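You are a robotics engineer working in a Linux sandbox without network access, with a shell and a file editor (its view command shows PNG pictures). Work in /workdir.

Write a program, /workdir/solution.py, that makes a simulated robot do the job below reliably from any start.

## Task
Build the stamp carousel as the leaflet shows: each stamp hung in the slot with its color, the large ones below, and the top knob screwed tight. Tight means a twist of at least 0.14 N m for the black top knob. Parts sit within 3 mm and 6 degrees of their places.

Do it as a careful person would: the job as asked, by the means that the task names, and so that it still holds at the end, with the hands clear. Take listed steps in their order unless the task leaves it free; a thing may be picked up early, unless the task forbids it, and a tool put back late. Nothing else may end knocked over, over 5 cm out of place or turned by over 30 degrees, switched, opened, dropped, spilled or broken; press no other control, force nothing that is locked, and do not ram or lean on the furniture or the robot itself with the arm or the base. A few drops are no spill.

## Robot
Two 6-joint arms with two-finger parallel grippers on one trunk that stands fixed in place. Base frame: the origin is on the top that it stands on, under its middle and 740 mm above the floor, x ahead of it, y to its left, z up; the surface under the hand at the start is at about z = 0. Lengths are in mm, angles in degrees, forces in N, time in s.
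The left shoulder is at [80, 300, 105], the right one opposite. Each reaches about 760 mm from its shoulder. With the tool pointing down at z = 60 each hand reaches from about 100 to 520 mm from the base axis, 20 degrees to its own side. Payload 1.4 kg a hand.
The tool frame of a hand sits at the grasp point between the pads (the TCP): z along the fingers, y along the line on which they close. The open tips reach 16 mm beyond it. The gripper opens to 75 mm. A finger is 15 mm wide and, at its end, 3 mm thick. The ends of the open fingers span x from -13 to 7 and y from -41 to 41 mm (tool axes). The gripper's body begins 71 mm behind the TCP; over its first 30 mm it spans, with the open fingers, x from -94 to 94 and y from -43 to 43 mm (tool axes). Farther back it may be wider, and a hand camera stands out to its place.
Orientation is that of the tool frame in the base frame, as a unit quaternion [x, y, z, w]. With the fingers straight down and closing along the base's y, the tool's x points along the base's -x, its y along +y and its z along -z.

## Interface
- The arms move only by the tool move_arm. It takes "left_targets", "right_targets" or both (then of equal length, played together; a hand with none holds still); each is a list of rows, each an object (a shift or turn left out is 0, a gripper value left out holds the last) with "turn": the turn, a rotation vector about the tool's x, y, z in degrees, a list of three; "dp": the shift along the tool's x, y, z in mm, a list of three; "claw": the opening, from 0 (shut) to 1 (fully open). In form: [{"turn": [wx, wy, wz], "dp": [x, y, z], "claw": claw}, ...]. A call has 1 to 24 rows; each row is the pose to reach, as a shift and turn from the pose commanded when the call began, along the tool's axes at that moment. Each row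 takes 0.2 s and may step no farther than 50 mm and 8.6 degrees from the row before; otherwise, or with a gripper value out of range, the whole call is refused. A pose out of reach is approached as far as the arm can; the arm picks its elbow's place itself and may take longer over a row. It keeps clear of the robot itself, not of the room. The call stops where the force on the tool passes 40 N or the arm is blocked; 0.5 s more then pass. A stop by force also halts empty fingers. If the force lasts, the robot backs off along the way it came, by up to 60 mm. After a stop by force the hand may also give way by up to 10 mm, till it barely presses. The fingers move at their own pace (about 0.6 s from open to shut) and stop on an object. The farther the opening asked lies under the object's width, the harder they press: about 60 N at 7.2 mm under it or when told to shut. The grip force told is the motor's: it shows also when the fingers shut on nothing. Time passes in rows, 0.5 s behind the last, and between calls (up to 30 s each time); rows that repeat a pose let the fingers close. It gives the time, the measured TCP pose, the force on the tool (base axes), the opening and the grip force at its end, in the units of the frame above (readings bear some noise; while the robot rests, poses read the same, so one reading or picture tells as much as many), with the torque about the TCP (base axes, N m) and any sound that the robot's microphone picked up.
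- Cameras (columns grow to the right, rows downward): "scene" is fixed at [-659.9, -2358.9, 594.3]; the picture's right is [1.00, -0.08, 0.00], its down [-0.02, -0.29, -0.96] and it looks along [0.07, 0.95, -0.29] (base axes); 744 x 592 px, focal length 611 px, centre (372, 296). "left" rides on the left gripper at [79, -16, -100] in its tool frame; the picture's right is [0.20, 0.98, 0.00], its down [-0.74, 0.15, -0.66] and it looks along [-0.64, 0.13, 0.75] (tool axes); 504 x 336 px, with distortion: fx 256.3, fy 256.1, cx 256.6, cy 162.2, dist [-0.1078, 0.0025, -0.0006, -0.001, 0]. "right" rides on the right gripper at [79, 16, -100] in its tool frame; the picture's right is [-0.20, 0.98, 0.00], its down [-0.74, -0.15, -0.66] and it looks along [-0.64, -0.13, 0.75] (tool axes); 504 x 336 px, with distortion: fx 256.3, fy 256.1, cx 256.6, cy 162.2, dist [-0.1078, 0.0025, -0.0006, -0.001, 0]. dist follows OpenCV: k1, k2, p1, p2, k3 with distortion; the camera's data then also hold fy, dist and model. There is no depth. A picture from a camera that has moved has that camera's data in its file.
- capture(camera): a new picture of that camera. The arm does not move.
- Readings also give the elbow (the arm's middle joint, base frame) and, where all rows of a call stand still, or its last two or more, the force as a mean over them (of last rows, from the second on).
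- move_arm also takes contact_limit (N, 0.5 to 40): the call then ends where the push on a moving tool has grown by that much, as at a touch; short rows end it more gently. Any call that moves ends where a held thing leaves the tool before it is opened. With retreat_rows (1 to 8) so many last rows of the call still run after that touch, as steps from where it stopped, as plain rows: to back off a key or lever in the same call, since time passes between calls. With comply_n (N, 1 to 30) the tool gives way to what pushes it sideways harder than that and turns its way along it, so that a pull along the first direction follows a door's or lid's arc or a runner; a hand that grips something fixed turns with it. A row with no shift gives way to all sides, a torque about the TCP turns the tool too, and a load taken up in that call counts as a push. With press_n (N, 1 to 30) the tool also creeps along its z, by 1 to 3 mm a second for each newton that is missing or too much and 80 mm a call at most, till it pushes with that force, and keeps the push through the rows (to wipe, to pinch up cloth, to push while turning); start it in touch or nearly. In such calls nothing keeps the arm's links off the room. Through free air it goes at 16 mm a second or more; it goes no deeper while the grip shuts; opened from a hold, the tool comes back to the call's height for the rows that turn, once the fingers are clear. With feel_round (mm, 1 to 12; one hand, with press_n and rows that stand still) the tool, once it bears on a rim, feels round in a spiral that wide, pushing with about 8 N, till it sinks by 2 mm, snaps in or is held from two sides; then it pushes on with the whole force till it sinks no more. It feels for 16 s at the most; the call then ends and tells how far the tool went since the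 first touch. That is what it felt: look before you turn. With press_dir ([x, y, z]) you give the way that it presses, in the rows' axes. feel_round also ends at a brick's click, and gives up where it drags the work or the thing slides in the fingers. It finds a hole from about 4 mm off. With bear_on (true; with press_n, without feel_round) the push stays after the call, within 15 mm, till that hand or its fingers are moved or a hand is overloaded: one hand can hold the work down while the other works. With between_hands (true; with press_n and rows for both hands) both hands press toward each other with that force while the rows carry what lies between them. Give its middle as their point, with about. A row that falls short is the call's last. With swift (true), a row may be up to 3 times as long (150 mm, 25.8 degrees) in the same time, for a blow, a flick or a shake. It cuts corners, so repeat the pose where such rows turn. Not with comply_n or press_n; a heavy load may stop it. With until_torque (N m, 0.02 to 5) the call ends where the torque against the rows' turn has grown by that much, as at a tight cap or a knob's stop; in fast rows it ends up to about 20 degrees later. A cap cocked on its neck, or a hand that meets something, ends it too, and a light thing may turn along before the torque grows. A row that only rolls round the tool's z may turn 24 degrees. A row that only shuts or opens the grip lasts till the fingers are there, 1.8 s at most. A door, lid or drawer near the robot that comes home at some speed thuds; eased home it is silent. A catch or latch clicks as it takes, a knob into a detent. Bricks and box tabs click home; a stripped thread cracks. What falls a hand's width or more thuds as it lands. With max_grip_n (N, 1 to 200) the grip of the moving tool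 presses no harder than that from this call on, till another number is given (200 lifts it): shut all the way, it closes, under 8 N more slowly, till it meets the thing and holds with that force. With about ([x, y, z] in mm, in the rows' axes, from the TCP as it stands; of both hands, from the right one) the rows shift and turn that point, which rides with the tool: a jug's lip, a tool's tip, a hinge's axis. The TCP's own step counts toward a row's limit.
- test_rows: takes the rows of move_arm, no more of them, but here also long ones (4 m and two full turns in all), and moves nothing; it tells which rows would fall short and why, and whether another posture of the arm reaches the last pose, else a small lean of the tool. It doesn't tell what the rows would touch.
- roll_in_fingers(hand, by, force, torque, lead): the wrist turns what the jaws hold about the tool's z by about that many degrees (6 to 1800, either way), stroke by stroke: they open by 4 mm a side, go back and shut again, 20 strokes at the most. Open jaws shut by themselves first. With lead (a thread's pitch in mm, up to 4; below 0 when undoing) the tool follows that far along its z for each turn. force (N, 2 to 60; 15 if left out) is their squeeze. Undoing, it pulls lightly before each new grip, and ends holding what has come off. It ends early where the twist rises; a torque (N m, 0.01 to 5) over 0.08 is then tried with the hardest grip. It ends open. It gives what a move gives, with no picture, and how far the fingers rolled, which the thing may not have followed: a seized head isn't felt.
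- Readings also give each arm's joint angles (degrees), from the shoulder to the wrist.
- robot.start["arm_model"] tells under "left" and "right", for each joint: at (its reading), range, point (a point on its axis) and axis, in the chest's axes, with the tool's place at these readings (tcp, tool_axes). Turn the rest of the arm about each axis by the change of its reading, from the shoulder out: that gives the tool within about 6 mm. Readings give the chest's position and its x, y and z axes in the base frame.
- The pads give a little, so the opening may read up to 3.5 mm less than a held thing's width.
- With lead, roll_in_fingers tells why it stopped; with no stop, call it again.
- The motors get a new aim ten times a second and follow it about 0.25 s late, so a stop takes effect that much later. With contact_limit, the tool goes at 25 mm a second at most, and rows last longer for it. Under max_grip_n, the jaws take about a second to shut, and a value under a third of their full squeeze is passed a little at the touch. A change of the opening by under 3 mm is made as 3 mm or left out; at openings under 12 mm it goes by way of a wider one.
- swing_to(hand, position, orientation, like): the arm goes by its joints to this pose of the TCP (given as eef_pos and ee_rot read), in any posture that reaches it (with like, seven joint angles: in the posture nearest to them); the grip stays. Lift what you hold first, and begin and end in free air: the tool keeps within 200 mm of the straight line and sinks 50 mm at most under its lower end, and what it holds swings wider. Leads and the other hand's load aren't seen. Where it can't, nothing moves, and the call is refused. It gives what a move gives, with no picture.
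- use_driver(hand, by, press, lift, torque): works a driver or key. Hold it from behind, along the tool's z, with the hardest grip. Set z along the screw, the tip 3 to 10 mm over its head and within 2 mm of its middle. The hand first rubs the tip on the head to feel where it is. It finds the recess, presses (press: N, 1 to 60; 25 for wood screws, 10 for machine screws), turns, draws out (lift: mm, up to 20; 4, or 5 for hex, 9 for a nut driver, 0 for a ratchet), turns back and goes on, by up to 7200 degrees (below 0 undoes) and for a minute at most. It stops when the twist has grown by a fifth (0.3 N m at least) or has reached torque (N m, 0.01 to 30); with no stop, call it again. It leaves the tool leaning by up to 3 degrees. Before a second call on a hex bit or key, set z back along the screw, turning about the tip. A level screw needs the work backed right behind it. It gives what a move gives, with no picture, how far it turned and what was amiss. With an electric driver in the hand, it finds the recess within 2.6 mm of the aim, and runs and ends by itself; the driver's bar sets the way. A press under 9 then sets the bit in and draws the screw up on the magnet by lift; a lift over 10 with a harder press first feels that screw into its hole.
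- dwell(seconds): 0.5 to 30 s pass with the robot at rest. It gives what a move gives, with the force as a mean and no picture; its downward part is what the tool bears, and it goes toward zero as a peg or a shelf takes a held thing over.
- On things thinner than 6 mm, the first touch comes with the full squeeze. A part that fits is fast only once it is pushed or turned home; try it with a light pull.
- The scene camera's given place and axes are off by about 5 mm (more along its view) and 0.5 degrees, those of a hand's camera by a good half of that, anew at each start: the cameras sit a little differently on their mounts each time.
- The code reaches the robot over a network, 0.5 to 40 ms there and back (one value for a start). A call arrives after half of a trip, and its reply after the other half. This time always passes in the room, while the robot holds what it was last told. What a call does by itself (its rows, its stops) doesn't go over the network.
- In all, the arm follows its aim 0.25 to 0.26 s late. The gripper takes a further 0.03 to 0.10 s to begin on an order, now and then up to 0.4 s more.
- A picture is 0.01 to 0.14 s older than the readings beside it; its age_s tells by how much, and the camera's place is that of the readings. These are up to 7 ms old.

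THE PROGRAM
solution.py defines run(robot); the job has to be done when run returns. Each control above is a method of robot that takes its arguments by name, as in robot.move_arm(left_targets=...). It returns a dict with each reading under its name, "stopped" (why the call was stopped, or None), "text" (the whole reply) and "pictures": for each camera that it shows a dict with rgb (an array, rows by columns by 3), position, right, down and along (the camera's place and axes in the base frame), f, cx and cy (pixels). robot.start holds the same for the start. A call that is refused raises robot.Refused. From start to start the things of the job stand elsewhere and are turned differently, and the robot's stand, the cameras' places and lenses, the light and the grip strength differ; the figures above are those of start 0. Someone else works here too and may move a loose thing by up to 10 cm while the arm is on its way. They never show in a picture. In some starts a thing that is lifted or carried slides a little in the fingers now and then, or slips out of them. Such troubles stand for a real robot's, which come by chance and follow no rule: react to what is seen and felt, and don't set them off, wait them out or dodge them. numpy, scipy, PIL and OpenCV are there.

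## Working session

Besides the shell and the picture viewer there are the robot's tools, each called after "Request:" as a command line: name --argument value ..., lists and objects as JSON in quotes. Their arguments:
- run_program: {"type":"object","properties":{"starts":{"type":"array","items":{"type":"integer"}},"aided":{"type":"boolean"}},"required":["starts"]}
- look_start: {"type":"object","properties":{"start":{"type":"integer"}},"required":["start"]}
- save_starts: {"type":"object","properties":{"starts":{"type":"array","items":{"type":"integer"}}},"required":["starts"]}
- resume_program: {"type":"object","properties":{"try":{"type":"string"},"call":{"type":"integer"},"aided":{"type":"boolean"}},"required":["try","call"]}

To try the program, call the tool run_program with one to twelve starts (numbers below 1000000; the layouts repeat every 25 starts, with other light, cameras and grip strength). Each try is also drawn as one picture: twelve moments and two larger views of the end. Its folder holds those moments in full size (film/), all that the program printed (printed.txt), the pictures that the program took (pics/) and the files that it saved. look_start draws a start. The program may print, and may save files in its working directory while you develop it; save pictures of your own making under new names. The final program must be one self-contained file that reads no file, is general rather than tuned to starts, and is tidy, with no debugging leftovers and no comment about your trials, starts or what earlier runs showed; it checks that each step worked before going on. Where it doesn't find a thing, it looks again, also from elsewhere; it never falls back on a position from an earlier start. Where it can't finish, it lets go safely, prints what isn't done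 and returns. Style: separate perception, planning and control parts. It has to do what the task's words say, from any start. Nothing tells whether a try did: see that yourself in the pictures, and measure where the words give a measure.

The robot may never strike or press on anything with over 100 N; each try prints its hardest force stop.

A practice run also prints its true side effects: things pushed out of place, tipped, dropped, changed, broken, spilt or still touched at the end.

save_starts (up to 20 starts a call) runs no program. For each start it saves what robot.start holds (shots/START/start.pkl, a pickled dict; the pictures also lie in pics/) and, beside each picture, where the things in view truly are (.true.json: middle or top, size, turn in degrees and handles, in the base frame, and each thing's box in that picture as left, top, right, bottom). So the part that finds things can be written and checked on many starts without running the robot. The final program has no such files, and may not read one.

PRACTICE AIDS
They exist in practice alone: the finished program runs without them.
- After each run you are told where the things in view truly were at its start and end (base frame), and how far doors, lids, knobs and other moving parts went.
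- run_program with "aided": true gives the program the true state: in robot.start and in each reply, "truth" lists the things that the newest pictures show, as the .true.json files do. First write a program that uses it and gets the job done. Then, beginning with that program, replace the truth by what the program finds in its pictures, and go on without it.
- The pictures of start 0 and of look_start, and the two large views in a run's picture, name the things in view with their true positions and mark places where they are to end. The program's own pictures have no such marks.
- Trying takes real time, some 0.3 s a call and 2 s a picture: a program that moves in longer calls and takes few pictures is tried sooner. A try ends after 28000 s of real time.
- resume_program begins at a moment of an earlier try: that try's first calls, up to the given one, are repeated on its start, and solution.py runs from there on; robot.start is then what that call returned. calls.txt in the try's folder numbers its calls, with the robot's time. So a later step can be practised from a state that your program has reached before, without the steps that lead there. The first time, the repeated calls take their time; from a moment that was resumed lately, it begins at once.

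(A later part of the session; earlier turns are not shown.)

```bash
cd /workdir; cat src/h_plan.py | sed -n 1,300p
```

```text
# ======================================================================================
# Planning: which hand takes which part, how, and where it takes it
# ======================================================================================

class Trouble(Exception):
    """A step did not work; the caller may try again."""


def raised(tools, height, floor, opening=0.0):
    """The tools raised by this height, or by more if their fingertips would not clear the floor."""
    lowest = apply(tools, np.vstack(finger_hulls(opening)))[..., 2].min(-1)
    return shifted(tools, np.maximum(height, floor + 1.5 - lowest)[..., None] * UP)


@dataclass
class Grip:
    """How a kind of part is held. The point pad of the tool meets its axis at that height, with the
    fingertips above floor. Then its width, the squeeze (N) and its weight (kg)."""
    pad: tuple
    height: float
    floor: float
    width: float
    force: float
    weight: float

    @property
    def opening(self):
        return self.width + 21

    @property
    def narrow_opening(self):
        return self.width + 13

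    @property
    def grasps(self):
        """The tool in the part's frame, for each of the headings and tilts."""
        tools = tool_pose(np.zeros(3), HEADINGS[:, None], TILTS) @ frame(position=np.negative(self.pad))
        return raised(tools, self.height, self.floor)


GRIPS = {"large stamp": Grip((1, 0, 9), 55, 44.6, 21.6, 20, 0.015),
         "small stamp": Grip((1, 0, 9), 49, 38.6, 17.6, 20, 0.01),
         "long sleeve": Grip((0, 0, 6), 54, 0, 20.5, 25, 0.015),
         "short sleeve": Grip((0, 0, 6), 32, 0, 20.5, 25, 0.01),
         "large wheel": Grip((0, 0, 7), 22, PLATE_TOP, 22, 40, 0.07),
         "small wheel": Grip((0, 0, 7), 22, PLATE_TOP, 22, 40, 0.05),
         "collar": Grip((3, 0, 13), 5, 0, 25.2, 25, 0.037),
         "knob": Grip((0, 0, 1), 21, 0, 28.3, 40, 0.02)}
HEADINGS = np.arange(0, 360, 10.0)
TILTS = np.array([-45, -30, -15, 0, 12, 25, 33, 40, 46, 52, 60.0])
SIDE_TILTS = np.array([-42, -38, -34, -30, -15, 0, 15, 28, 33, 38, 42.0])
SKEWS, LEANS = (0, -12, 12, -24, 24), (0, -9, 9, -17, 17)
HANDY_TILTS = np.where((TILTS >= 0) & (TILTS < 45), ((TILTS - 25) / 18) ** 2, np.inf)
# Straight ways up from the table: their slant, their rise and their cost.
WAYS = ((0, 74, 0), (-0.6, 74, 0.6), (0.6, 74, 0.6), (-1.3, 74, 1.3), (0.6, 32, 2), (-0.6, 32, 2), (1.8, 24, 2.5))
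DOWN_AND_UP = abs(np.linspace(-1, 1, 9))
# At its slot, a stamp is led from that far out and up (hover) by the mouth to over the end.
SLOT_HOVER, SLOT_MOUTH, SLOT_END = (56, 40), 37.0, (-0.8, 4)
# A stamp that leads the wheel round bears on it lightly, so that the others do not rattle.
SLOT_LEAD = (3, -2)
ROUTE_FLOOR, POST_HOVER, TURN_STEP = 64.0, POST_TOP + 14, 15
CAROUSEL_RADIUS, NEIGHBOURHOOD = 96.0, 140.0
PUSH_LENGTH, PUSH_OPENING, PUSH_TILTS = 80.0, 14.0, (10, 22, 34, 44, 54, 62)
FINISHED = [turned("", (88, 40), (88, 107)).points, turned("", (71, 120), (71, 182)).points]


def side_grasps(kind, rest, skews=(0,), leans=(0,)):
    """The tool in the frame of a part that has toppled: its middle, and nothing wider, is between the
    fingertips. The jaws may be skewed about the vertical and lean about the part's length."""
    shape, grip, pad = SHAPES[kind], GRIPS[kind], np.array([1, 0, 11])
    headings, middle = np.arange(0, 360, 180 if lean_of(rest) < 135 else 45), apply(rest, [shape.middle * UP])[0, 2]
    tools = tool_pose(np.zeros(3), headings[:, None], SIDE_TILTS).reshape(-1, 1, 1, 4, 4) @ frame(position=-pad)
    tools = frame(rot(2, np.reshape(skews, (-1, 1))) @ rot(0, leans)) @ tools
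    tools = raised(tools.reshape(-1, 4, 4), middle, 0, grip.opening)
    x, y, z = np.moveaxis(apply(inverse(tools) @ rest, shape.cloud), -1, 0)
    inside = (z < FINGER[-1, 0]) & (x < FINGER_EDGE) & (x > np.interp(z, FINGER[:, 0], FINGER[:, 1]))
    sound = (np.max(abs(y) * inside, 1) < grip.width / 2 + 4.5) & (apply(tools, [pad])[:, 0, 2] < middle + 4)
    return inverse(rest) @ tools[sound]


def spun(grasps, rest=np.eye(4)):
    """A row of these grasps for each heading to which a part that rests in this way may be turned."""
    return inverse(rest) @ standing(0, 0, 0, HEADINGS[:, None]) @ rest @ grasps


def first_row(costs):
    return np.where(HEADINGS[:, None] == 0, costs, np.inf)


def lifted(tools, slant, rise):
    """The tools risen, and moved along the gap between their jaws by slant for each mm of that."""
    along = unit(np.cross(tools[..., :3, 1], UP))
    return shifted(tools, np.asarray(rise)[..., None] * (UP + slant * along))


def aimed_tools(point, headings, tilts, distances):
    """The tool pointing at a point from each of these headings, tilts and distances."""
    tools = tool_pose(point, np.reshape(headings, (-1, 1, 1)), np.reshape(tilts, (-1, 1)))
    return (tools @ standing(0, 0, np.negative(distances))).reshape(-1, 4, 4)


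def hover_over(part):
    """The rise from the table at which the fingertips pass over a part."""
    return (np.concatenate(part.hulls)[:, 2].max() + 12) * UP


def neck_play(wheel):
    """How far a stamp is raised in its slot for the plate to be in the middle of its neck."""
    return (STAMPS[CARRIES[wheel]][3] - FLARE_TOP - PLATE_TOP) / 2


@dataclass
class Step:
    """One thing to do with a part: to "take" or "push" it, to bring it to the "table", the "post" or its
    "slot", or to "turn" the wheel by it. pose is where it is or is to go, way one of WAYS."""
    cost: float
    action: str = ""
    hand: str = ""
    part: Part = None
    grasp: np.ndarray = None
    pose: np.ndarray = None
    way: int = 0
    angle: float = 0.0


def cheapest(steps):
    return min(steps, key=lambda step: step.cost, default=Step(np.inf))


def least(costs):
    return np.unravel_index(np.argmin(costs), costs.shape)


@dataclass
class Hold:
    """The ways in which a hand can take a part; or how it holds it, turned to each heading."""
    hand: str
    part: Part
    grasps: np.ndarray
    costs: np.ndarray
    ways: np.ndarray = None

    def step(self, later, action, **where):
        """The first step of the best way, given what each grasp will cost later on."""
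        index = least(self.costs + later)
        cost = (self.costs + later)[index]
        if self.ways is None:
            return Step(cost, action, self.hand, self.part, self.grasps[0, 0], **where)
        return Step(cost, "take", self.hand, self.part, self.grasps[index], self.part.pose, self.ways[index])


class Planner:
    """Chooses steps by their costs, which grow as a pose gets cramped or awkward."""

    SWITCH, REPEAT, TURN, BLIND, OBLIQUE, RELAY, PUSH = 0.4, 1.2, 1.5, 2.0, 2.0, 4.5, 8.0

    def __init__(self, scene, arms):
        self.scene, self.arms = scene, arms
        self.first_spread = [arm.pose[1, 3] for arm in arms.values()]
        self.shunned, self.last, self.wanted = [], (None, None), None

    @property
    def hands(self):
        return [hand for hand, arm in self.arms.items() if self.scene.map.knows(arm.model)]

    @property
    def bench(self):
        if not self.scene.one("foot"):
            spread = self.first_spread + [part.pose[1, 3] for part in self.scene.parts]
            return Bench((min(spread) - 140, max(spread) + 140))
        x, y = self.scene.pose[:2, 3]
        return Bench((y - 900, y + 635), x + 210, y + 265, y + OTHER_WORK)

    def space(self, hand, ignore=(), more=(), floor=0.0, other_joints=None):
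        """The room of a hand among the parts, the robot's own pieces and more hulls."""
        other = self.arms[OTHER[hand]]
        points, tool = other.model.links(parked(other.hand) if other_joints is None else other_joints)
        foot = np.vstack([apply(arm_base(other.hand), box([0], (-60, 0, 60), [34])), np.linspace(*points[:2], 5)[:2]])
        body = np.vstack([balls(foot, 50), arm_balls(points),
                          balls(apply(tool, [[-44, 0, -90], [-10, 0, -20], [87, 0, -110]]), 60)])
        columns = [(x, y, radius, z - radius, z + radius) for x, y, z, radius in body]
        hulls = [hull for part in self.scene.parts if part not in ignore and not part.lost for hull in part.hulls]
        return Space(self.arms[hand].model, columns + [column(hull) for hull in [*hulls, *more]], self.bench, floor)

    def shun(self):
        """Makes the pose that a hand last went to costly, so that the next try is a different one."""
        self.shunned.append(self.last)

    def penalties(self, hand, tools):
        added = np.zeros(tools.shape[:-2])
        for pose in (pose for which, pose in self.shunned if which == hand):
            near = np.linalg.norm(tools[..., :2, 3] - pose[:2, 3], axis=-1) < 70
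            added += 1.5 * near * (np.sum(tools[..., :3, :3] * pose[:3, :3], (-1, -2)) > 1 + 2 * np.cos(22 * RAD))
        return added

    def table_costs(self, hand, part, pose, grasps, built=False, without=None):
        """The cost of each grasp for taking a part at this pose or leaving it there, and the number
        of its way up. With built, the carousel counts as finished."""
        space = self.space(hand, [part, without], [apply(self.scene.pose, hull) for hull in FINISHED] * built)
        opening, tools, load = GRIPS[part.kind].opening, pose @ grasps, apply(pose, part.shape.cloud)
        space.bench.other_work = min(space.bench.other_work, load[:, 1].min() - 25)
        level = abs(tools[..., 2, 1]) < (0.33 if lean_of(pose) > 45 else 0.15)
        below = np.full(level.shape, np.inf)
        below[level] = space.costs(tools[level][:, None], opening)
        room = min(8, space.around(balls(load[None], 0))[0] - 1)
        costs, ways = np.full(below.shape, np.inf), np.zeros(below.shape, int)
        for number, (slant, rise, extra) in enumerate(WAYS):
            open_ = costs > below + extra + 0.3
            start = tools[open_][:, None]
            poses = lifted(start, slant, rise * np.array([0.3, 0.65, 1]))
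            cost = np.maximum(below[open_], space.costs(poses, opening)) + extra
            cost += self.BLIND * space.model.hides(space.model.joints(poses[:, 1]), load.mean(0))
            carried = load + (poses - start)[..., None, :3, 3]
            cost[space.around(balls(carried.reshape(len(cost), 3 * len(load), 3), 0)) < room] = np.inf
            ways[open_] = np.where(cost < costs[open_], number, ways[open_])
            costs[open_] = np.minimum(cost, costs[open_])
        return costs + self.penalties(hand, tools) + 4 * np.maximum(tools[..., 2, 0], 0) ** 2, ways

    def post_costs(self, hand, part, grasps):
        """The cost of each grasp for putting a part on the post, and the height at which to let go."""
        seat = SEATS[part.kind]
        heights = np.linspace(POST_HOVER, seat, int((POST_HOVER - seat) / 14) + 2)
        tools = (self.scene.pose @ standing(0, 0, heights))[:, None, None] @ grasps
        costs = np.maximum.accumulate(self.space(hand, [part]).costs(tools[..., None, :, :], GRIPS[part.kind].opening))
        costs += np.where((heights < POST_TOP - 40) | (heights == seat), (heights - seat) / 9, np.inf)[:, None, None]
        lowest, costs = heights[costs.argmin(0)], costs.min(0) + self.penalties(hand, tools[0])
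        if part.kind == "knob":
            costs = np.max([np.roll(costs, shift, 0) for shift in range(7)], 0)
        return costs, lowest

    def slot_costs(self, hand, wheel, angle, grasps):
        """The cost of each grasp for hanging a stamp in the slot that points to this heading."""
        kind, slots = wheel.kind, len(wheel.dots)
        shape, turned = SHAPES[CARRIES[kind]], self.scene.pose @ standing(0, 0, SEATS[kind], angle)
        hulls = [apply(turned @ slot_pose(kind, slot * 360 / slots), hull)
                 for slot in (-2, -1, 1, 2) for hull in shape.bulk[::3]]
        hulls += [apply(turned, wheel.shape.bulk[0]), apply(turned, wheel.shape.bulk[1] - 13 * UP)]
        own = [part for part in self.scene.all_of(CARRIES[kind]) if not part.resting]
        space = self.space(hand, [wheel, *own], hulls)
        way = turned @ slot_pose(kind, 0, *np.transpose([SLOT_HOVER, (SLOT_MOUTH, neck_play(kind)), (0, 0), (0, 28)]))
        tools = way @ grasps[..., None, :, :]
        costs = space.costs(tools, GRIPS[CARRIES[kind]].narrow_opening) + self.penalties(hand, tools[..., 2, :, :])
        return costs + self.sight_costs(tools[..., 2, :, :] @ space.model.mount, apply(way[2], [shape.middle * UP])[0])

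    def has_passage(self, hand, wheel, angle):
        """Whether a stamp has room to come into the slot that points to this heading."""
        kind, play = wheel.kind, neck_play(wheel.kind)
        own = [part for part in self.scene.all_of(CARRIES[kind]) if not part.resting]
        way = slot_pose(kind, 0, *np.transpose([SLOT_HOVER, (SLOT_MOUTH, play), (24, play), (12, play)]))
        points = apply(self.scene.pose @ standing(0, 0, SEATS[kind], angle) @ way, SHAPES[CARRIES[kind]].cloud)
        return bool(self.space(hand, [wheel, *own]).around(balls(points, 0)).min() > 7)

    def sight_costs(self, cameras, head):
        """How badly each camera pose shows a hanging stamp: too flat, too steep, or from behind the post."""
        rays, post = unit(cameras[..., :3, 3] - head), self.scene.pose[:3, 3] - head
        slope = ((np.arcsin(rays[..., 2]) / RAD - 33) / 16) ** 2
        return np.where(slope < 4, slope, np.inf) + 4 * np.clip(1 - abs(wrap(heading(rays) - heading(post))) / 40, 0, 1)

    def holds(self, parts):
        """The one way in which a part is held now, or else the ways to take any of these."""
        for hand, arm in self.arms.items():
            part = self.scene.held_by(arm)
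            if part:
                return [Hold(hand, part, spun(inverse(part.place.offset)), first_row(0))]
        return self.takes(parts)

    def takes(self, parts, **changes):
        holds = []
        for hand, part in itertools.product(self.hands, parts):
            grasps = side_grasps(part.kind, part.place.rest, SKEWS, LEANS) if part.lying else GRIPS[part.kind].grasps
            costs, ways = self.table_costs(hand, part, part.pose, grasps, **changes)
            if part.lying:
                oblique = np.round(abs(grasps[:, 2, 1]) + abs((part.pose @ grasps)[:, 2, 1]), 2)
                best = np.argsort(costs + 10 * oblique + 99 * (oblique > 0))[:24]
                costs += 10 * oblique + self.OBLIQUE * (oblique > 0)
                grasps, costs, ways = spun(grasps[best]), first_row(costs[best]), ways[None, best]
            repeats = sum(np.isclose(grasps[..., 2, 0], grasp[2, 0]) for which, grasp in part.taken if which == hand)
            costs = costs + self.REPEAT * np.maximum(repeats - 1, 0) + self.SWITCH * (hand != self.last[0])
            holds.append(Hold(hand, part, grasps, costs, ways))
        return [hold for hold in holds if hold.costs.min() < np.inf]

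    def free_spots(self, part, hands, lying=False):
        """Places on the table, well apart, where these hands could leave and take the part."""
        post = self.scene.pose[:2, 3]
        spots = table_grid((140, 470), (post[1] - 370, post[1] + 540), 15).reshape(-1, 3)
        areas = [(post, CAROUSEL_RADIUS + 25)] + [(arm.model.base[:2, 3], 90) for arm in self.arms.values()]
        rooms = [np.linalg.norm(spots[:, :2] - centre, axis=1) - radius for centre, radius in areas]
        rooms += [other.distance(spots) - NEIGHBOURHOOD * (other is self.wanted)
                  for other in self.scene.parts if other is not part and other.resting]
        room = np.minimum(np.min(rooms, 0), self.bench.room(*spots.T)) - (55 if lying else part.shape.radius)
        merit = np.where(room > 12, np.minimum(room, 55), -np.inf)
        for hand in hands:
            merit -= 0.2 * np.maximum(abs(np.linalg.norm(spots - self.arms[hand].model.base[:3, 3], axis=1) - 330), 70)
        chosen = []
        while len(chosen) < 7 and merit.max() > -np.inf:
            chosen.append(spots[merit.argmax()])
            merit[np.linalg.norm(spots - chosen[-1], axis=1) < 60] = -np.inf
        return chosen
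```

```bash
cd /workdir; cat src/h_plan.py | sed -n 300,521p; cat dev/w11.py
```

```text
        return chosen

    def relay(self, hold, later, rest=np.eye(4)):
        """The best way by a place on the table; later has, for each hand, the cost of each grasp from there."""
        part, lying, steps = hold.part, lean_of(rest) > 45, []
        grasps = spun(side_grasps(part.kind, rest), rest) if lying else GRIPS[part.kind].grasps
        for taker in (hand for hand in later if later[hand].min() < np.inf):
            for spot in self.free_spots(part, {hold.hand, taker}, lying):
                leaving, ways = self.table_costs(hold.hand, part, standing(*spot) @ rest, spun(hold.grasps[0], rest))
                taking = self.table_costs(taker, part, standing(*spot) @ rest, grasps, built=True)[0]
                for shift, yaw in enumerate(HEADINGS):
                    onward = (np.roll(taking, -shift, 0) + later[taker]).min() + self.RELAY
                    steps.append(hold.step(np.roll(leaving, -shift, 0) + onward, "table",
                                           pose=standing(*spot, yaw) @ rest, way=ways[shift, 0]))
        return cheapest(steps)

    def lay_down(self, hold):
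        """The best way by a place where a part lies so that it can be taken again and stood up."""
        part, steps = hold.part, []
        for rest in rests_of(part.kind)[2:]:
            grasps, later = spun(side_grasps(part.kind, rest)), {}
            for hand in self.hands:
                costs = [self.table_costs(hand, part, standing(*spot), grasps)[0] for spot in self.free_spots(part, [hand])]
                later[hand] = first_row(self.RELAY + np.min(costs + [np.full(grasps.shape[:2], np.inf)], (0, 1)))
            steps.append(self.relay(hold, later, rest))
        return cheapest(steps)

    def in_the_way(self, part):
        """Whether the carousel would touch a part, or make it too hard to take."""
        distance = part.distance(self.scene.pose[:3, 3])
        return distance < CAROUSEL_RADIUS or (distance < 2 * CAROUSEL_RADIUS and all(
            hold.costs.min() > 2.7 for hold in self.takes([part], built=True)))

    def clear_away(self, parts):
        """The next step toward standing one of the parts where it is out of the carousel's way."""
        nearest = min(self.hands, key=lambda hand: gap(self.arms[hand].model.base, self.scene.pose)[0])
        later = {hand: HANDY_TILTS + 2.0 * (hand != nearest) for hand in self.hands}
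        holds = self.holds(parts)
        steps = [self.relay(hold, later) for hold in holds]
        if cheapest(steps).cost > 2 * self.RELAY + 1:
            steps += [self.lay_down(hold) for hold in holds if hold.part.lying or hold.ways is None]
        return cheapest(steps)

    def make_way(self, part):
        """The first step toward moving a neighbour that keeps the hands from a part."""
        self.wanted = part
        near = [other for other in self.scene.parts if other.resting and not other.fitted and other is not part
                and part.distance(other.centre) < NEIGHBOURHOOD]
        near.sort(key=lambda other: (not self.takes([part], without=other), part.distance(other.centre)))
        return next((step for other in near if (step := self.clear_away([other])).cost < np.inf), Step(np.inf))

    def taking_cost(self, part, **changes):
        return min((hold.costs.min() for hold in self.takes([part], **changes)), default=np.inf)

    def push_start(self, hand, part, shift):
        """The cost of pushing a part by this shift, and the pose at which the fingertips come down behind it."""
        points, hover, turn = apply(part.pose, part.shape.cloud), hover_over(part), rot(2, heading(shift))
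        middle, places = points.mean(0) * [1, 1, 0], box(np.arange(-58, 0, 7), (-13, 0, 13), [0])
        tips = aimed_tools(middle, HEADINGS[::2], PUSH_TILTS, [FINGER[-1, 0]])[:, None] @ standing(0, 0, 0, HEADINGS[::3])
        tips = raised(tips.reshape(-1, 4, 4), 0, 1, PUSH_OPENING)
        ahead, aside = np.moveaxis((points - middle) @ turn - places[:, None], -1, 0)[:2]
        misses = np.where((ahead > 0) & (abs(aside) < 6), ahead, np.inf).min(1)
        starts = shifted(tips[:, None], places @ turn.T)
        costs = self.penalties(hand, starts) + misses / 8 + abs(places[:, 1]) / 3
        for space, way in ((self.space(hand, [part]), [shift / 2]), (self.space(hand, [part]), [shift, shift + hover]),
                           (self.space(hand, [part], points[:, None]), [0 * UP, hover / 2, hover])):
            costs[costs < np.inf] += space.costs(shifted(starts[costs < np.inf, None], way), PUSH_OPENING) * 0.67
        return costs.min(), starts[least(costs)]

    def push(self, part):
        """The best way to push a toppled part on with the fingertips, if it is then much easier to take."""
        points, steps, limit = apply(part.pose, part.shape.cloud), [], self.taking_cost(part) - self.PUSH
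        if limit < 0:
            return None
        for hand, shift in itertools.product(self.hands, circle(PUSH_LENGTH, count=12)):
            rooms = self.space(hand, [part]).around(balls(points + np.linspace(0, 1, 5)[:, None, None] * shift, 0))
            if rooms.min() < min(rooms[0], 8) - 1 or points[:, 0].min() + shift[0] < 0:
                continue
            cost, start = self.push_start(hand, part, shift)
            if cost < np.inf:
                moved = [Part(part.kind, Place(shifted(part.pose, share * shift), part.place.rest)) for share in (0.7, 1.4)]
                onward = min(self.taking_cost(moved[0], without=part), self.taking_cost(moved[1], without=part) + 8, 20) - rooms[-1] / 10
                steps.append(Step(cost / 2 + onward, "push", hand, part, inverse(part.pose) @ start, shifted(part.pose, shift)))
        self.steps = steps
        return cheapest(steps) if cheapest(steps).cost < limit else None

    def thread(self, parts):
        """The next step toward putting the one part in this list on the post."""
        part, holds, steps = parts[0], self.holds(parts), []
        for hold in holds:
            costs, heights = self.post_costs(hold.hand, part, hold.grasps)
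            best = least(costs)
            steps.append(hold.step(costs.min(0), "post", pose=standing(0, 0, heights[best], HEADINGS[best[0]])))
        if cheapest(steps).cost > self.RELAY + 1:
            later = {hand: self.post_costs(hand, part, GRIPS[part.kind].grasps)[0].min(0) for hand in self.hands}
            steps += [self.relay(hold, later) for hold in holds]
        return cheapest(steps)

    def hang(self, stamps):
        """The next step toward hanging one of these stamps: with the wheel as it stands, after
        turning the wheel, or after standing the stamp elsewhere."""
        wheel, holds = self.scene.wheel_for(stamps[0]), self.holds(stamps)
        usual, count = GRIPS[stamps[0].kind].grasps, 360 // TURN_STEP

        @functools.cache
        def table(hand, notch):
            angle = yaw_of(wheel.pose) + notch * TURN_STEP
            return self.slot_costs(hand, wheel, angle, usual), 0 if self.has_passage(hand, wheel, angle) else np.inf

        def hanging(hand, stamp, shift):
            return sum(table(hand, (self.notch(wheel, stamp) + shift) % count))

        if holds and holds[0].ways is None:
            hold, angle = holds[0], self.slot_heading(holds[0].part)
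            steps = [hold.step(self.slot_costs(hold.hand, wheel, angle, hold.grasps), "slot")]
            steps *= self.has_passage(hold.hand, wheel, angle)
        else:
            steps = [hold.step(hanging(hold.hand, hold.part, 0), "slot") for hold in holds]
        if cheapest(steps).cost < self.TURN + 1.5:
            return cheapest(steps)
        turns = self.turns(wheel, lambda hand, notch: table(hand, notch % count)[0])
        for hold, (shift, turn) in itertools.product(holds, turns.items()):
            if shift and hold.ways is not None:
                steps.append(replace(turn, cost=turn.cost + (hold.costs + hanging(hold.hand, hold.part, shift)).min()))
        if cheapest(steps).cost > self.RELAY + 2:
            for hold in holds:
                steps.append(self.relay(hold, {hand: np.min([turn.cost + hanging(hand, hold.part, shift)
                                                             for shift, turn in turns.items()], 0)
                                               for hand in self.hands}))
                if steps[-1].cost < self.RELAY + 4:
                    break
        return cheapest(steps)

    @staticmethod
    def notch(wheel, stamp):
        """The angle of a stamp's slot on the wheel, in steps of turning."""
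        return wheel.dots.index(stamp.color) * 360 // len(wheel.dots) // TURN_STEP

    def slot_heading(self, stamp):
        return heading(self.scene.seat_of(stamp)[:3, 3] - self.scene.pose[:3, 3])

    def turns(self, wheel, table):
        """For each number of notches that the wheel can be turned by its stamps: the first step, at the whole cost."""
        count, grasps = 360 // TURN_STEP, GRIPS[CARRIES[wheel.kind]].grasps
        hung = [stamp for stamp in self.scene.all_of(CARRIES[wheel.kind]) if stamp.fitted]
        best, queue = {0: Step(0.0)}, [0]
        while queue:
            shift = queue.pop(0)
            for hand, stamp, sense in itertools.product(self.hands, hung, (-1, 1)):
                start = self.notch(wheel, stamp) + shift
                costs = table(hand, start)
                for notches in range(sense, 9 * sense, sense):
                    costs = np.maximum(costs, table(hand, start + notches))
                    cost, end = best[shift].cost + self.TURN + 0.5 * costs.min(), (shift + notches) % count
                    if cost < best.get(end, Step(np.inf)).cost - 0.01:
                        best[end] = replace(best[shift], cost=cost) if shift else Step(
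                            cost, "turn", hand, stamp, grasps[least(costs)], angle=notches * TURN_STEP)
                        queue.append(end)
        return best

    def reseat(self, stamp):
        """The best way to take hold of a stamp where it hangs."""
        wheel, grasps = self.scene.wheel_for(stamp), GRIPS[stamp.kind].grasps
        tables = {hand: self.slot_costs(hand, wheel, self.slot_heading(stamp), grasps) for hand in self.hands}
        return cheapest(Step(costs.min(), "turn", hand, stamp, grasps[least(costs)]) for hand, costs in tables.items())

    def stroke(self, knob):
        """The best way to turn the knob: the grasp in the post's frame at which a stroke starts, and its angle."""
        grasps, steps = GRIPS["knob"].grasps, []
        for hand in self.hands:
            tools = self.scene.pose @ standing(0, 0, [SEATS["knob"], POST_HOVER + 12])[None, None] @ grasps[:, :, None]
            costs = self.space(hand, [knob]).costs(tools, GRIPS["knob"].narrow_opening)
            costs += self.penalties(hand, tools[:, :, 0]) + ((TILTS - 36) / 15) ** 2
            for width in range(4, 12):
                worst = np.max([np.roll(costs, shift, 0) for shift in range(width + 1)], 0)
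                steps.append(Step(worst.min() - 0.3 * width, "turn", hand, knob, grasps[least(worst)], angle=-10 * width))
        return cheapest(steps)

    def lookout(self, tools, point, room, sight):
        """The best hand and pose of these for a look at a point; sight prices the rays from there to the camera."""
        best = (np.inf, None, None)
        for hand in self.hands:
            model = self.arms[hand].model
            joints = model.joints(tools)
            free = self.space(hand, floor=ROUTE_FLOOR).clearance(joints, SHUT)
            possible = (free > room) & (joint_ease(joints) > 6) & ~model.hides(joints, point)
            costs = np.where(possible, self.penalties(hand, tools), np.inf)
            costs += sight((tools @ model.mount)[:, :3, 3] - point) + self.SWITCH * (hand != self.last[0])
            costs += np.nan_to_num(abs(joints[:, 4:]) / 160).sum(1)
            best = min(best, (costs.min(), hand, tools[costs.argmin()]), key=lambda option: option[0])
        if best[0] == np.inf:
            raise Trouble("no hand can look there")
        return best[1:]

    def close_look(self, point, facing=None):
        """A hand and the pose of its tool for a close look at the point, if possible along the direction facing."""
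        def sight(rays):
            slant = unit(rays)[:, 2] if facing is None else abs(unit(rays) @ facing)
            return abs(np.linalg.norm(rays, axis=1) - 263) / 100 + 3 * abs(slant - 0.8)

        tools = aimed_tools(point, HEADINGS[::2], (-15, 0, 15, 30, 45, 60), (100, 150, 210, 270, 330))
        return self.lookout(tools, point, 18, sight)

    def side_look(self, stamp):
        """A hand and the pose of its tool for a look under the wheel at the block of a hanging stamp."""
        def sight(rays):
            slope = (np.arcsin(unit(rays)[:, 2]) / RAD - 34) / 8
            aside = abs(wrap(heading(rays) - self.slot_heading(stamp))) / 45
            costs = slope ** 2 + aside ** 2 + np.linalg.norm(rays, axis=1) / 50
            return np.where(aside + 0.5 * np.maximum(slope, 0) < 1.5, costs, np.inf)

        tools = aimed_tools(stamp.centre, HEADINGS, (20, 28, 35, 42, 50), (42, 60, 85))
        return self.lookout(tools, stamp.pose[:3, 3] + 9 * UP, 11, sight)

    def route(self, arm, goal):
        """A clear path of the joints for an arm with what it holds, or None."""
        other, part = self.arms[OTHER[arm.hand]], self.scene.held_by(arm)
        floor = ROUTE_FLOOR if self.scene.one("foot") else POST_TOP + 7
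        space = self.space(arm.hand, [part], floor=floor, other_joints=other.joints)
        load = apply(part.place.offset, part.shape.cloud) if part else None
        routes = (find_route(space, arm.joints, goal, arm.opening, load, margin) for margin in (22, 12))
        return next((route for route in routes if route is not None), None)
from w9 import *
def last(run,n,name):
    j=job_at(run,n); return run,n,j,next(p for p in j.scene.parts if str(p)==name)
def real_cases():
    yield last('058_start617',345,'large red stamp')
    yield last('062_start632',281,'large blue stamp')
    yield last('062_start635',471,'large purple stamp')
    yield last('062_start635',542,'large purple stamp')
    yield last('062_start636',914,'small black stamp')
    yield last('062_start639',749,'small black stamp')
    yield last('062_start639',1027,'small black stamp')
if __name__=='__main__':
  for run,n,j,p in real_cases():
    t0=time.time(); j.planner.steps=[]; st=j.planner.push(p)
    print(run[-3:],str(p)[:12],where(j,p),p.pose[:2,3].round(),f'now {j.planner.taking_cost(p):.1f} {time.time()-t0:.1f}s')
    for st in sorted(j.planner.steps,key=lambda s:s.cost)[:4]:
        t=p.pose@st.grasp; print('     ',st.hand,f'{st.cost:.1f}',(st.pose-p.pose)[:2,3].round(),t[:3,2].round(1),apply(t,[16*UP])[0].round(),j.arms[st.hand].model.joints(t).round())
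```

```bash
cd /workdir; cat src/k_control.py; cat src/b_arm.py
```

```text
# ======================================================================================
# Control: moving a soft arm precisely
# ======================================================================================

class Stopped(Trouble):
    """The robot ended a move before its last row."""


class Friction:
    """How far each joint trails its command, learned from the moves made."""

    USUAL = np.array([[0.42, 0.0, 0.0], [0.38, 0.15, -0.1], [0.45, 0.13, -0.25],
                      [0.95, 0.38, -0.05], [0.9, 0.8, 0.0], [0.7, 0.0, 0.0]])
    FIRMNESS = np.diag([2.0, 40.0, 3.0])
    SOFTNESS = np.array([0.72, 0.72, 0.72, 5.7, 5.7, 5.7])

    def __init__(self):
        self.normal = np.tile(self.FIRMNESS, (6, 1, 1))
        self.moment = self.USUAL @ self.FIRMNESS
        self.terms = self.USUAL.copy()
        self.payload = 0.0

    def band(self, joints):
        """The middle and half the width of the range of commands at which a joint stays put."""
        sag = self.SOFTNESS * gravity_load(joints, 0, self.payload)
        return self.terms[:, 2] - sag, self.terms[:, 0] + self.terms[:, 1] * abs(gravity_load(joints))

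    def learn(self, joints, short, sense):
        """Takes in by how much the joints that moved in this sense fell short."""
        causes = np.stack([sense, sense * abs(gravity_load(joints)), np.ones(6)], 1)
        causes *= ((sense != 0) & (abs(short) < 0.7))[:, None]
        self.normal += causes[:, :, None] * causes[:, None]
        self.moment += causes * (np.sum(causes * self.terms, 1) + short)[:, None]
        self.terms = np.linalg.solve(self.normal, self.moment[..., None])[..., 0]


def paced(path, speed, ease):
    """Rows along a path of joints, about speed mm each; with ease they die down at the end."""
    steps = np.maximum(np.linalg.norm(np.diff(links(path)[1][:, :3, 3], axis=0), axis=1),
                       5 * abs(np.diff(path, axis=0)).max(1))
    length = np.r_[0, np.cumsum(steps + 1e-6)]
    places, step = [0.0], 0.0
    while places[-1] < length[-1]:
        left = length[-1] - places[-1]
        step = min(speed, step + 14, 0.42 * left + 0.25 if ease else 0.6 * left + 5)
        places.append(places[-1] + step)
    return np.stack([np.interp(places[1:], length, joint) for joint in path.T], 1)


class Arm:
    """One arm: its readings, its model and the moves that it can make."""

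    ROWS, ROW_SHIFT, ROW_TURN = 24, 48.0, 8.3

    def __init__(self, robot, hand, model):
        self.robot, self.hand, self.model = robot, hand, model
        self.friction = Friction()
        self.claw, self.sense = 1.0, np.zeros(6)
        self._read(robot.start)
        self.command = self.joints.copy()

    def _read(self, reply):
        """Takes the joints from all that tells about them: their own readings and the tool's pose."""
        angles, side = reply[f"{self.hand}_joint angles"], -SIDES[self.hand]
        joints = np.array([side * angles[0], angles[1], angles[3], angles[4], side * (angles[5] - 90),
                           side * angles[6]])
        told = frame(Rotation.from_quat(reply[f"{self.hand}_ee_rot"]).as_matrix(), reply[f"{self.hand}_eef_pos"])
        misses = to_twist(inverse(arm_base(self.hand) @ links(joints + 0.01 * np.eye(7, 6, -1))[1]) @ told)
        slope = (misses[0] - misses[1:]).T / 0.01
        self.joints = joints + np.linalg.solve(slope.T @ slope + 2.5 * np.eye(6), slope.T @ misses[0])
        self.opening = reply[f"{self.hand}_width"]
        self.torque = reply[f"{self.hand}_wrist_torque"][2]

    @property
    def pose(self):
        return self.model.tool(self.joints, self.sense)

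    @property
    def strain(self):
        """Each joint's push as a share of its friction: beyond 1, something holds it back."""
        middle, half = self.friction.band(self.joints)
        return (self.command - self.joints - middle) / half

    @property
    def behind(self):
        """A small level step against the way in which a push from below bends the soft wrist."""
        return self.pose[:3, :3] @ (TOOL_OFFSET + WRIST / 2 * UP) * [-0.01, -0.01, 0]

    def synchronize(self):
        """Makes the robot's commanded pose a known one, where the arm is."""
        self.command = np.clip(self.joints + self.friction.band(self.joints)[0], JOINT_LOW + 1, JOINT_HIGH - 1)
        pose = arm_base(self.hand) @ links(self.command)[1]
        try:
            self._read(self.robot.swing_to(hand=self.hand, position=pose[:3, 3].tolist(),
                                           orientation=Rotation.from_matrix(pose[:3, :3]).as_quat().tolist()))
        except self.robot.Refused:
            self.command = self.joints.copy()

    def _rows(self, commands):
        steps = to_twist(inverse(links(self.command)[1]) @ links(commands)[1])
        return {f"{self.hand}_targets": [{"dp": step[:3].tolist(), "turn": step[3:].tolist(), "claw": self.claw}
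                                         for step in steps]}

    def send(self, commands, **options):
        """Plays these joint commands, a row for each, and more where a step is too long for one."""
        rows = [self.command]
        for command in np.clip(commands, JOINT_LOW + 0.3, JOINT_HIGH - 0.3):
            shift, turn = gap(*links([rows[-1], command])[1])
            count = int(1.05 * max(shift / self.ROW_SHIFT, turn / self.ROW_TURN)) + 1
            rows.extend(np.linspace(rows[-1], command, count + 1)[1:])
        for end in range(len(rows), 1, -self.ROWS)[::-1]:
            batch = rows[max(end - self.ROWS, 1):end]
            try:
                reply = self.robot.move_arm(**self._rows(batch), **options)
            except self.robot.Refused as refusal:
                raise Stopped(refusal) from None
            self._read(reply)
            self.command = batch[-1]
            hindrance = reply["stopped"] or next((reply[key] for key in reply if "out of reach" in key), None)
            if hindrance:
                self.synchronize()
                raise Stopped(hindrance)

    def _leading(self, rows):
        """Commands that are ahead of these joints by their friction, and the way each pushes at the end."""
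        pushes = [np.clip(self.strain, -1, 1)]
        for move in np.diff(rows, axis=0, prepend=[self.joints]):
            pushes.append(np.clip(pushes[-1] + move / 0.2, -1, 1))
            self.sense = np.clip(self.sense + move / 0.2, -1, 1)
        middle, half = self.friction.band(rows)
        return rows + middle + half * pushes[1:], pushes[-1]

    def push_through(self, rows, **options):
        """Plays these joints, a row for each, and keeps pushing at the end."""
        self.send(self._leading(rows)[0], **options)

    def relax(self):
        self.send([self.joints + self.friction.band(self.joints)[0]])

    def follow(self, path, speed=38.0, end="rest"):
        """Leads the joints along the path.

        It ends at "rest", eased in with the joints relaxed, the same after a "touch" that may
        have held it back, still pushing ("push"), or just "roughly".
        """
        eased = end in ("rest", "touch")
        rows = paced(np.vstack([self.joints, path]), speed, eased)
        slid = abs(rows[-1] - np.vstack([self.joints, rows])[-9:][0]) > 0.7
        commands, push = self._leading(rows)
        if eased:
            commands = np.vstack([commands, commands[-1] - np.outer([0, 0.5, 1], self.friction.band(rows[-1])[1] * push)])
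        self.send(commands)
        if end == "rest":
            self.friction.learn(self.joints, rows[-1] - self.joints, np.rint(push) * slid)

    def joints_along(self, poses):
        """The readings at which the tool is at these poses, when it comes there along them."""
        moves = np.diff(self.model.joints(poses), axis=0, prepend=[self.model.joints(self.pose)])
        path = self.model.joints(poses, np.clip(self.sense + np.cumsum(moves, 0) / 0.2, -1, 1))
        if joint_room(path).min() < 0:
            raise Trouble("out of reach")
        return path

    def assure(self, poses):
        """Makes sure that the robot will let the tool pass these poses, and not halt it near its body."""
        path = self.joints_along(poses)
        middle, half = self.friction.band(path)
        commands = path + middle + half * np.sign(np.diff(path, axis=0, prepend=[self.joints]))
        with suppress(self.robot.Refused):
            if any("fall short" in key for key in self.robot.test_rows(**self._rows(commands))):
                raise Trouble("the hand would come too near the robot's body")

    def slide(self, *poses, speed=10.0, end="rest"):
        """Moves the tool through the poses on straight lines."""
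        lines = [between(a, b, np.linspace(0, 1, int(sum(gap(a, b)) / 8) + 2)[1:])
                 for a, b in zip((self.pose,) + poses, poses)]
        self.follow(self.joints_along(np.concatenate(lines)), speed, end)

    def grip(self, opening, force=200):
        self.claw = float(np.clip(opening / FULL_OPENING, 0, 1))
        self.send([self.command], max_grip_n=force)


# ======================================================================================
# The arms. Joints are counted so that both arms are alike, each in the frame of its base.
# ======================================================================================

SIDES, OTHER = {"left": 1, "right": -1}, {"left": "right", "right": "left"}
JOINT_LOW = np.array([-148.0, -88.0, 2.0, -88.0, -88.0, -118.0])
JOINT_HIGH = np.array([148.0, 118.0, 175.0, 88.0, 88.0, 118.0])
JOINT_LEVERS = np.array([7, 7, 6, 4, 4, 2.5])
SHOULDER = np.array([20.0, 0.0, 105.0])
UPPER_ARM, FOREARM, FOREARM_BEND, WRIST = 264.0, 252.24, 13.76, 74.0
TOOL_OFFSET, WRIST_MOTOR = np.array([44.0, 0.0, 166.3]), np.array([-64.0, 0.0, -9.0])
FULL_OPENING, SHUT = 75.0, 3.0
# A finger, layer by layer in the tool's frame: z, its least x and its thickness.
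FINGER = np.array([(-64, -56, 26), (-45, -58, 21.5), (-12, -29, 7.5), (1.5, -17, 5.2), (16, -3, 2.7)])
FINGER_EDGE = 7.5


def arm_base(hand):
    return standing(60.0, 300.0 * SIDES[hand])


def parked(hand):
    return np.array([20.0 * SIDES[hand], -38, 100, 80, 0, 0])


def body_room(x, y, z):
    """The distance to the robot's fixed pieces: the arms' bases, and the mast with its stand."""
    def beyond(*axes):
        return np.sqrt(sum(np.maximum(axis, 0) ** 2 for axis in axes))

    base = arm_base("left")[:3, 3]
    return np.min([beyond(abs(x - base[0]) - 38, abs(abs(y) - base[1]) - 102, z - 68),
                   beyond(np.hypot(x, y) - 55, z - 75), beyond(np.hypot(x + 42, y) - 56)], 0)


def links(joints):
    """The shoulder, elbow, forearm's end, wrist and the motor that sticks out of it, and the pose of the tool."""
    q = np.moveaxis(np.asarray(joints, float), -1, 0)
    swivel = rot(2, q[0])
    palm = swivel @ rot(1, q[1] + q[2] + q[3])
    shoulder = swivel @ SHOULDER
    elbow = shoulder + (swivel @ rot(1, q[1]))[..., 2] * UPPER_ARM
    knuckle = elbow + (swivel @ rot(1, q[1] + q[2] - FOREARM_BEND))[..., 2] * FOREARM
    wrist = knuckle + palm[..., 2] * WRIST
    rotation = palm @ rot(0, q[4]) @ rot(2, q[5])
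    return (np.stack([shoulder, elbow, knuckle, wrist, wrist + palm @ WRIST_MOTOR], -2),
            frame(rotation, wrist + rotation @ TOOL_OFFSET))


def solve_joints(pose):
    """The joints for a pose of the tool, elbow up; NaN where the arm is too short."""
    wrist = pose[..., :3, 3] - pose[..., :3, :3] @ TOOL_OFFSET
    swivel = heading(wrist)
    turn = rot(2, -swivel) @ pose[..., :3, :3]
    pitch = np.arctan2(turn[..., 0, 2], turn[..., 2, 2]) / RAD % 360
    out = np.hypot(wrist[..., 0], wrist[..., 1]) - SHOULDER[0] - WRIST * np.sin(pitch * RAD)
    up = wrist[..., 2] - SHOULDER[2] - WRIST * np.cos(pitch * RAD)
    cosine = (out ** 2 + up ** 2 - UPPER_ARM ** 2 - FOREARM ** 2) / (2 * UPPER_ARM * FOREARM)
    bend = np.arccos(np.where(abs(cosine) < 1, cosine, np.nan))
    lift = (np.arctan2(out, up) - np.arctan2(FOREARM * np.sin(bend), UPPER_ARM + FOREARM * cosine)) / RAD
    elbow = bend / RAD + FOREARM_BEND
    sway = np.arcsin(np.clip(-turn[..., 1, 2], -1, 1)) / RAD
    roll = np.arctan2(turn[..., 1, 0], turn[..., 1, 1]) / RAD
    return np.stack([swivel, lift, elbow, pitch - lift - elbow, sway, roll], -1)


def joint_room(joints):
    """How far the joints are from their nearest limit; negative where there is no solution."""
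    return np.nan_to_num(np.minimum(joints - JOINT_LOW, JOINT_HIGH - joints).min(-1), nan=-90)


def gravity_load(joints, own=1.0, payload=0.0):
    """The torque in N m on each joint from the arm's own weight and from a payload in kg."""
    points, tool = links(joints)
    shoulder, elbow, knuckle, wrist = np.moveaxis(points, -2, 0)[:4]
    weights = [((shoulder + elbow) / 2, 1.2), ((elbow + knuckle) / 2, 1.0), (knuckle, 0.4), (wrist, 0.4),
               (wrist + 60 * tool[..., :3, 2], 0.6)]
    weights = [(centre, own * mass) for centre, mass in weights] + [(tool[..., :3, 3], payload)]
    pitch_axis = rot(2, joints[..., 0])[..., 1]
    sway_axis = np.cross(pitch_axis, wrist - knuckle) / WRIST
    load = np.zeros(joints.shape)
    for joint, pivot, axis, first in ((1, shoulder, pitch_axis, 0), (2, elbow, pitch_axis, 1),
                                      (3, knuckle, pitch_axis, 3), (4, wrist, sway_axis, 4)):
        moment = sum((centre - pivot) * mass for centre, mass in weights[first:]) * 9.81e-3
        load[..., joint] = moment[..., 0] * axis[..., 1] - moment[..., 1] * axis[..., 0]
    return load


def finger_hulls(opening):
    corners = np.array([corner for z, back, thick in FINGER for corner in
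                        ((back, 0, z), (back, 3, z), (FINGER_EDGE, 0, z), (FINGER_EDGE, thick, z))])
    return [(corners + [0, opening / 2, 0]) * [1, side, 1] for side in (-1, 1)]


def tool_pose(position, yaw, tilt):
    """The tool pointing down, then tilted toward the heading yaw; the jaws close level."""
    return frame(rot(2, yaw) @ rot(1, 180 - np.asarray(tilt, float)), position)


class ArmModel:
    """Where the tool and its camera truly are for given readings of the joints."""

    BASE, OFFSET, FLEX, PLAY, MOUNT = (slice(start, start + 6) for start in range(0, 30, 6))
    USUAL = np.r_[np.zeros(12), 0, 0.04, 0.04, 0.3, 0.75, 0, -0.18, -0.05, -0.05, -0.05, -0.14, -0.1, np.zeros(6)]
    SPREAD = np.r_[15, 10, 5, 1.5, 1.5, 0.01, 2, 2, 2, 4, 3, 3, 0.001, 0.03, 0.03, 0.3, 0.4, 0.001,
                   0.08, 0.06, 0.06, 0.08, 0.08, 0.08, 2.5, 2.5, 2.5, 0.4, 0.4, 0.4]

    def __init__(self, hand, errors=USUAL):
        self.hand = hand
        self.revise(errors)

    def revise(self, errors):
        side = SIDES[self.hand]
        axes = np.c_[[0.203 * side, 0.979, 0], [-0.739, 0.152 * side, -0.656], [-0.642, 0.134 * side, 0.755]]
        mount = frame(Rotation.from_matrix(axes).as_matrix(), [79, -16 * side, -100])
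        self.errors = errors
        self.base = arm_base(self.hand) @ from_twist(errors[self.BASE])
        self.mount = mount @ from_twist(errors[self.MOUNT])

    def _slip(self, joints, sense):
        errors = self.errors
        return errors[self.OFFSET] + errors[self.FLEX] * gravity_load(joints) + errors[self.PLAY] * sense

    def links(self, joints, sense=0.0):
        """sense is, for each joint, the way that its motor last pushed (-1 to 1)."""
        points, tool = links(joints + self._slip(joints, sense))
        return apply(self.base, points), self.base @ tool

    def tool(self, joints, sense=0.0):
        return self.links(joints, sense)[1]

    def camera(self, joints, sense=0.0):
        return self.tool(joints, sense) @ self.mount

    def hides(self, joints, point):
        """Whether a shoulder or upper arm, its own or the parked arm's, is between the camera and a point."""
        points, tool = self.links(joints)
        other = apply(arm_base(OTHER[self.hand]), links(parked(OTHER[self.hand]))[0])
        eye, shares = (tool @ self.mount)[..., None, :3, 3], np.array([[5, 0], [4, 1], [3, 2], [2, 3]]) / 5
        centres, ray = np.concatenate([shares @ arm[..., :2, :] - eye for arm in (points, other)], -2), point - eye
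        share = np.clip(np.sum(centres * ray, -1) / np.sum(ray ** 2, -1), 0, 1)
        return np.any(np.linalg.norm(centres - share[..., None] * ray, axis=-1) < [66, 48, 46, 46] * 2, -1)

    def joints(self, pose, sense=0.0):
        true = solve_joints(inverse(self.base) @ pose)
        return true - self._slip(true - self.errors[self.OFFSET], sense)
```

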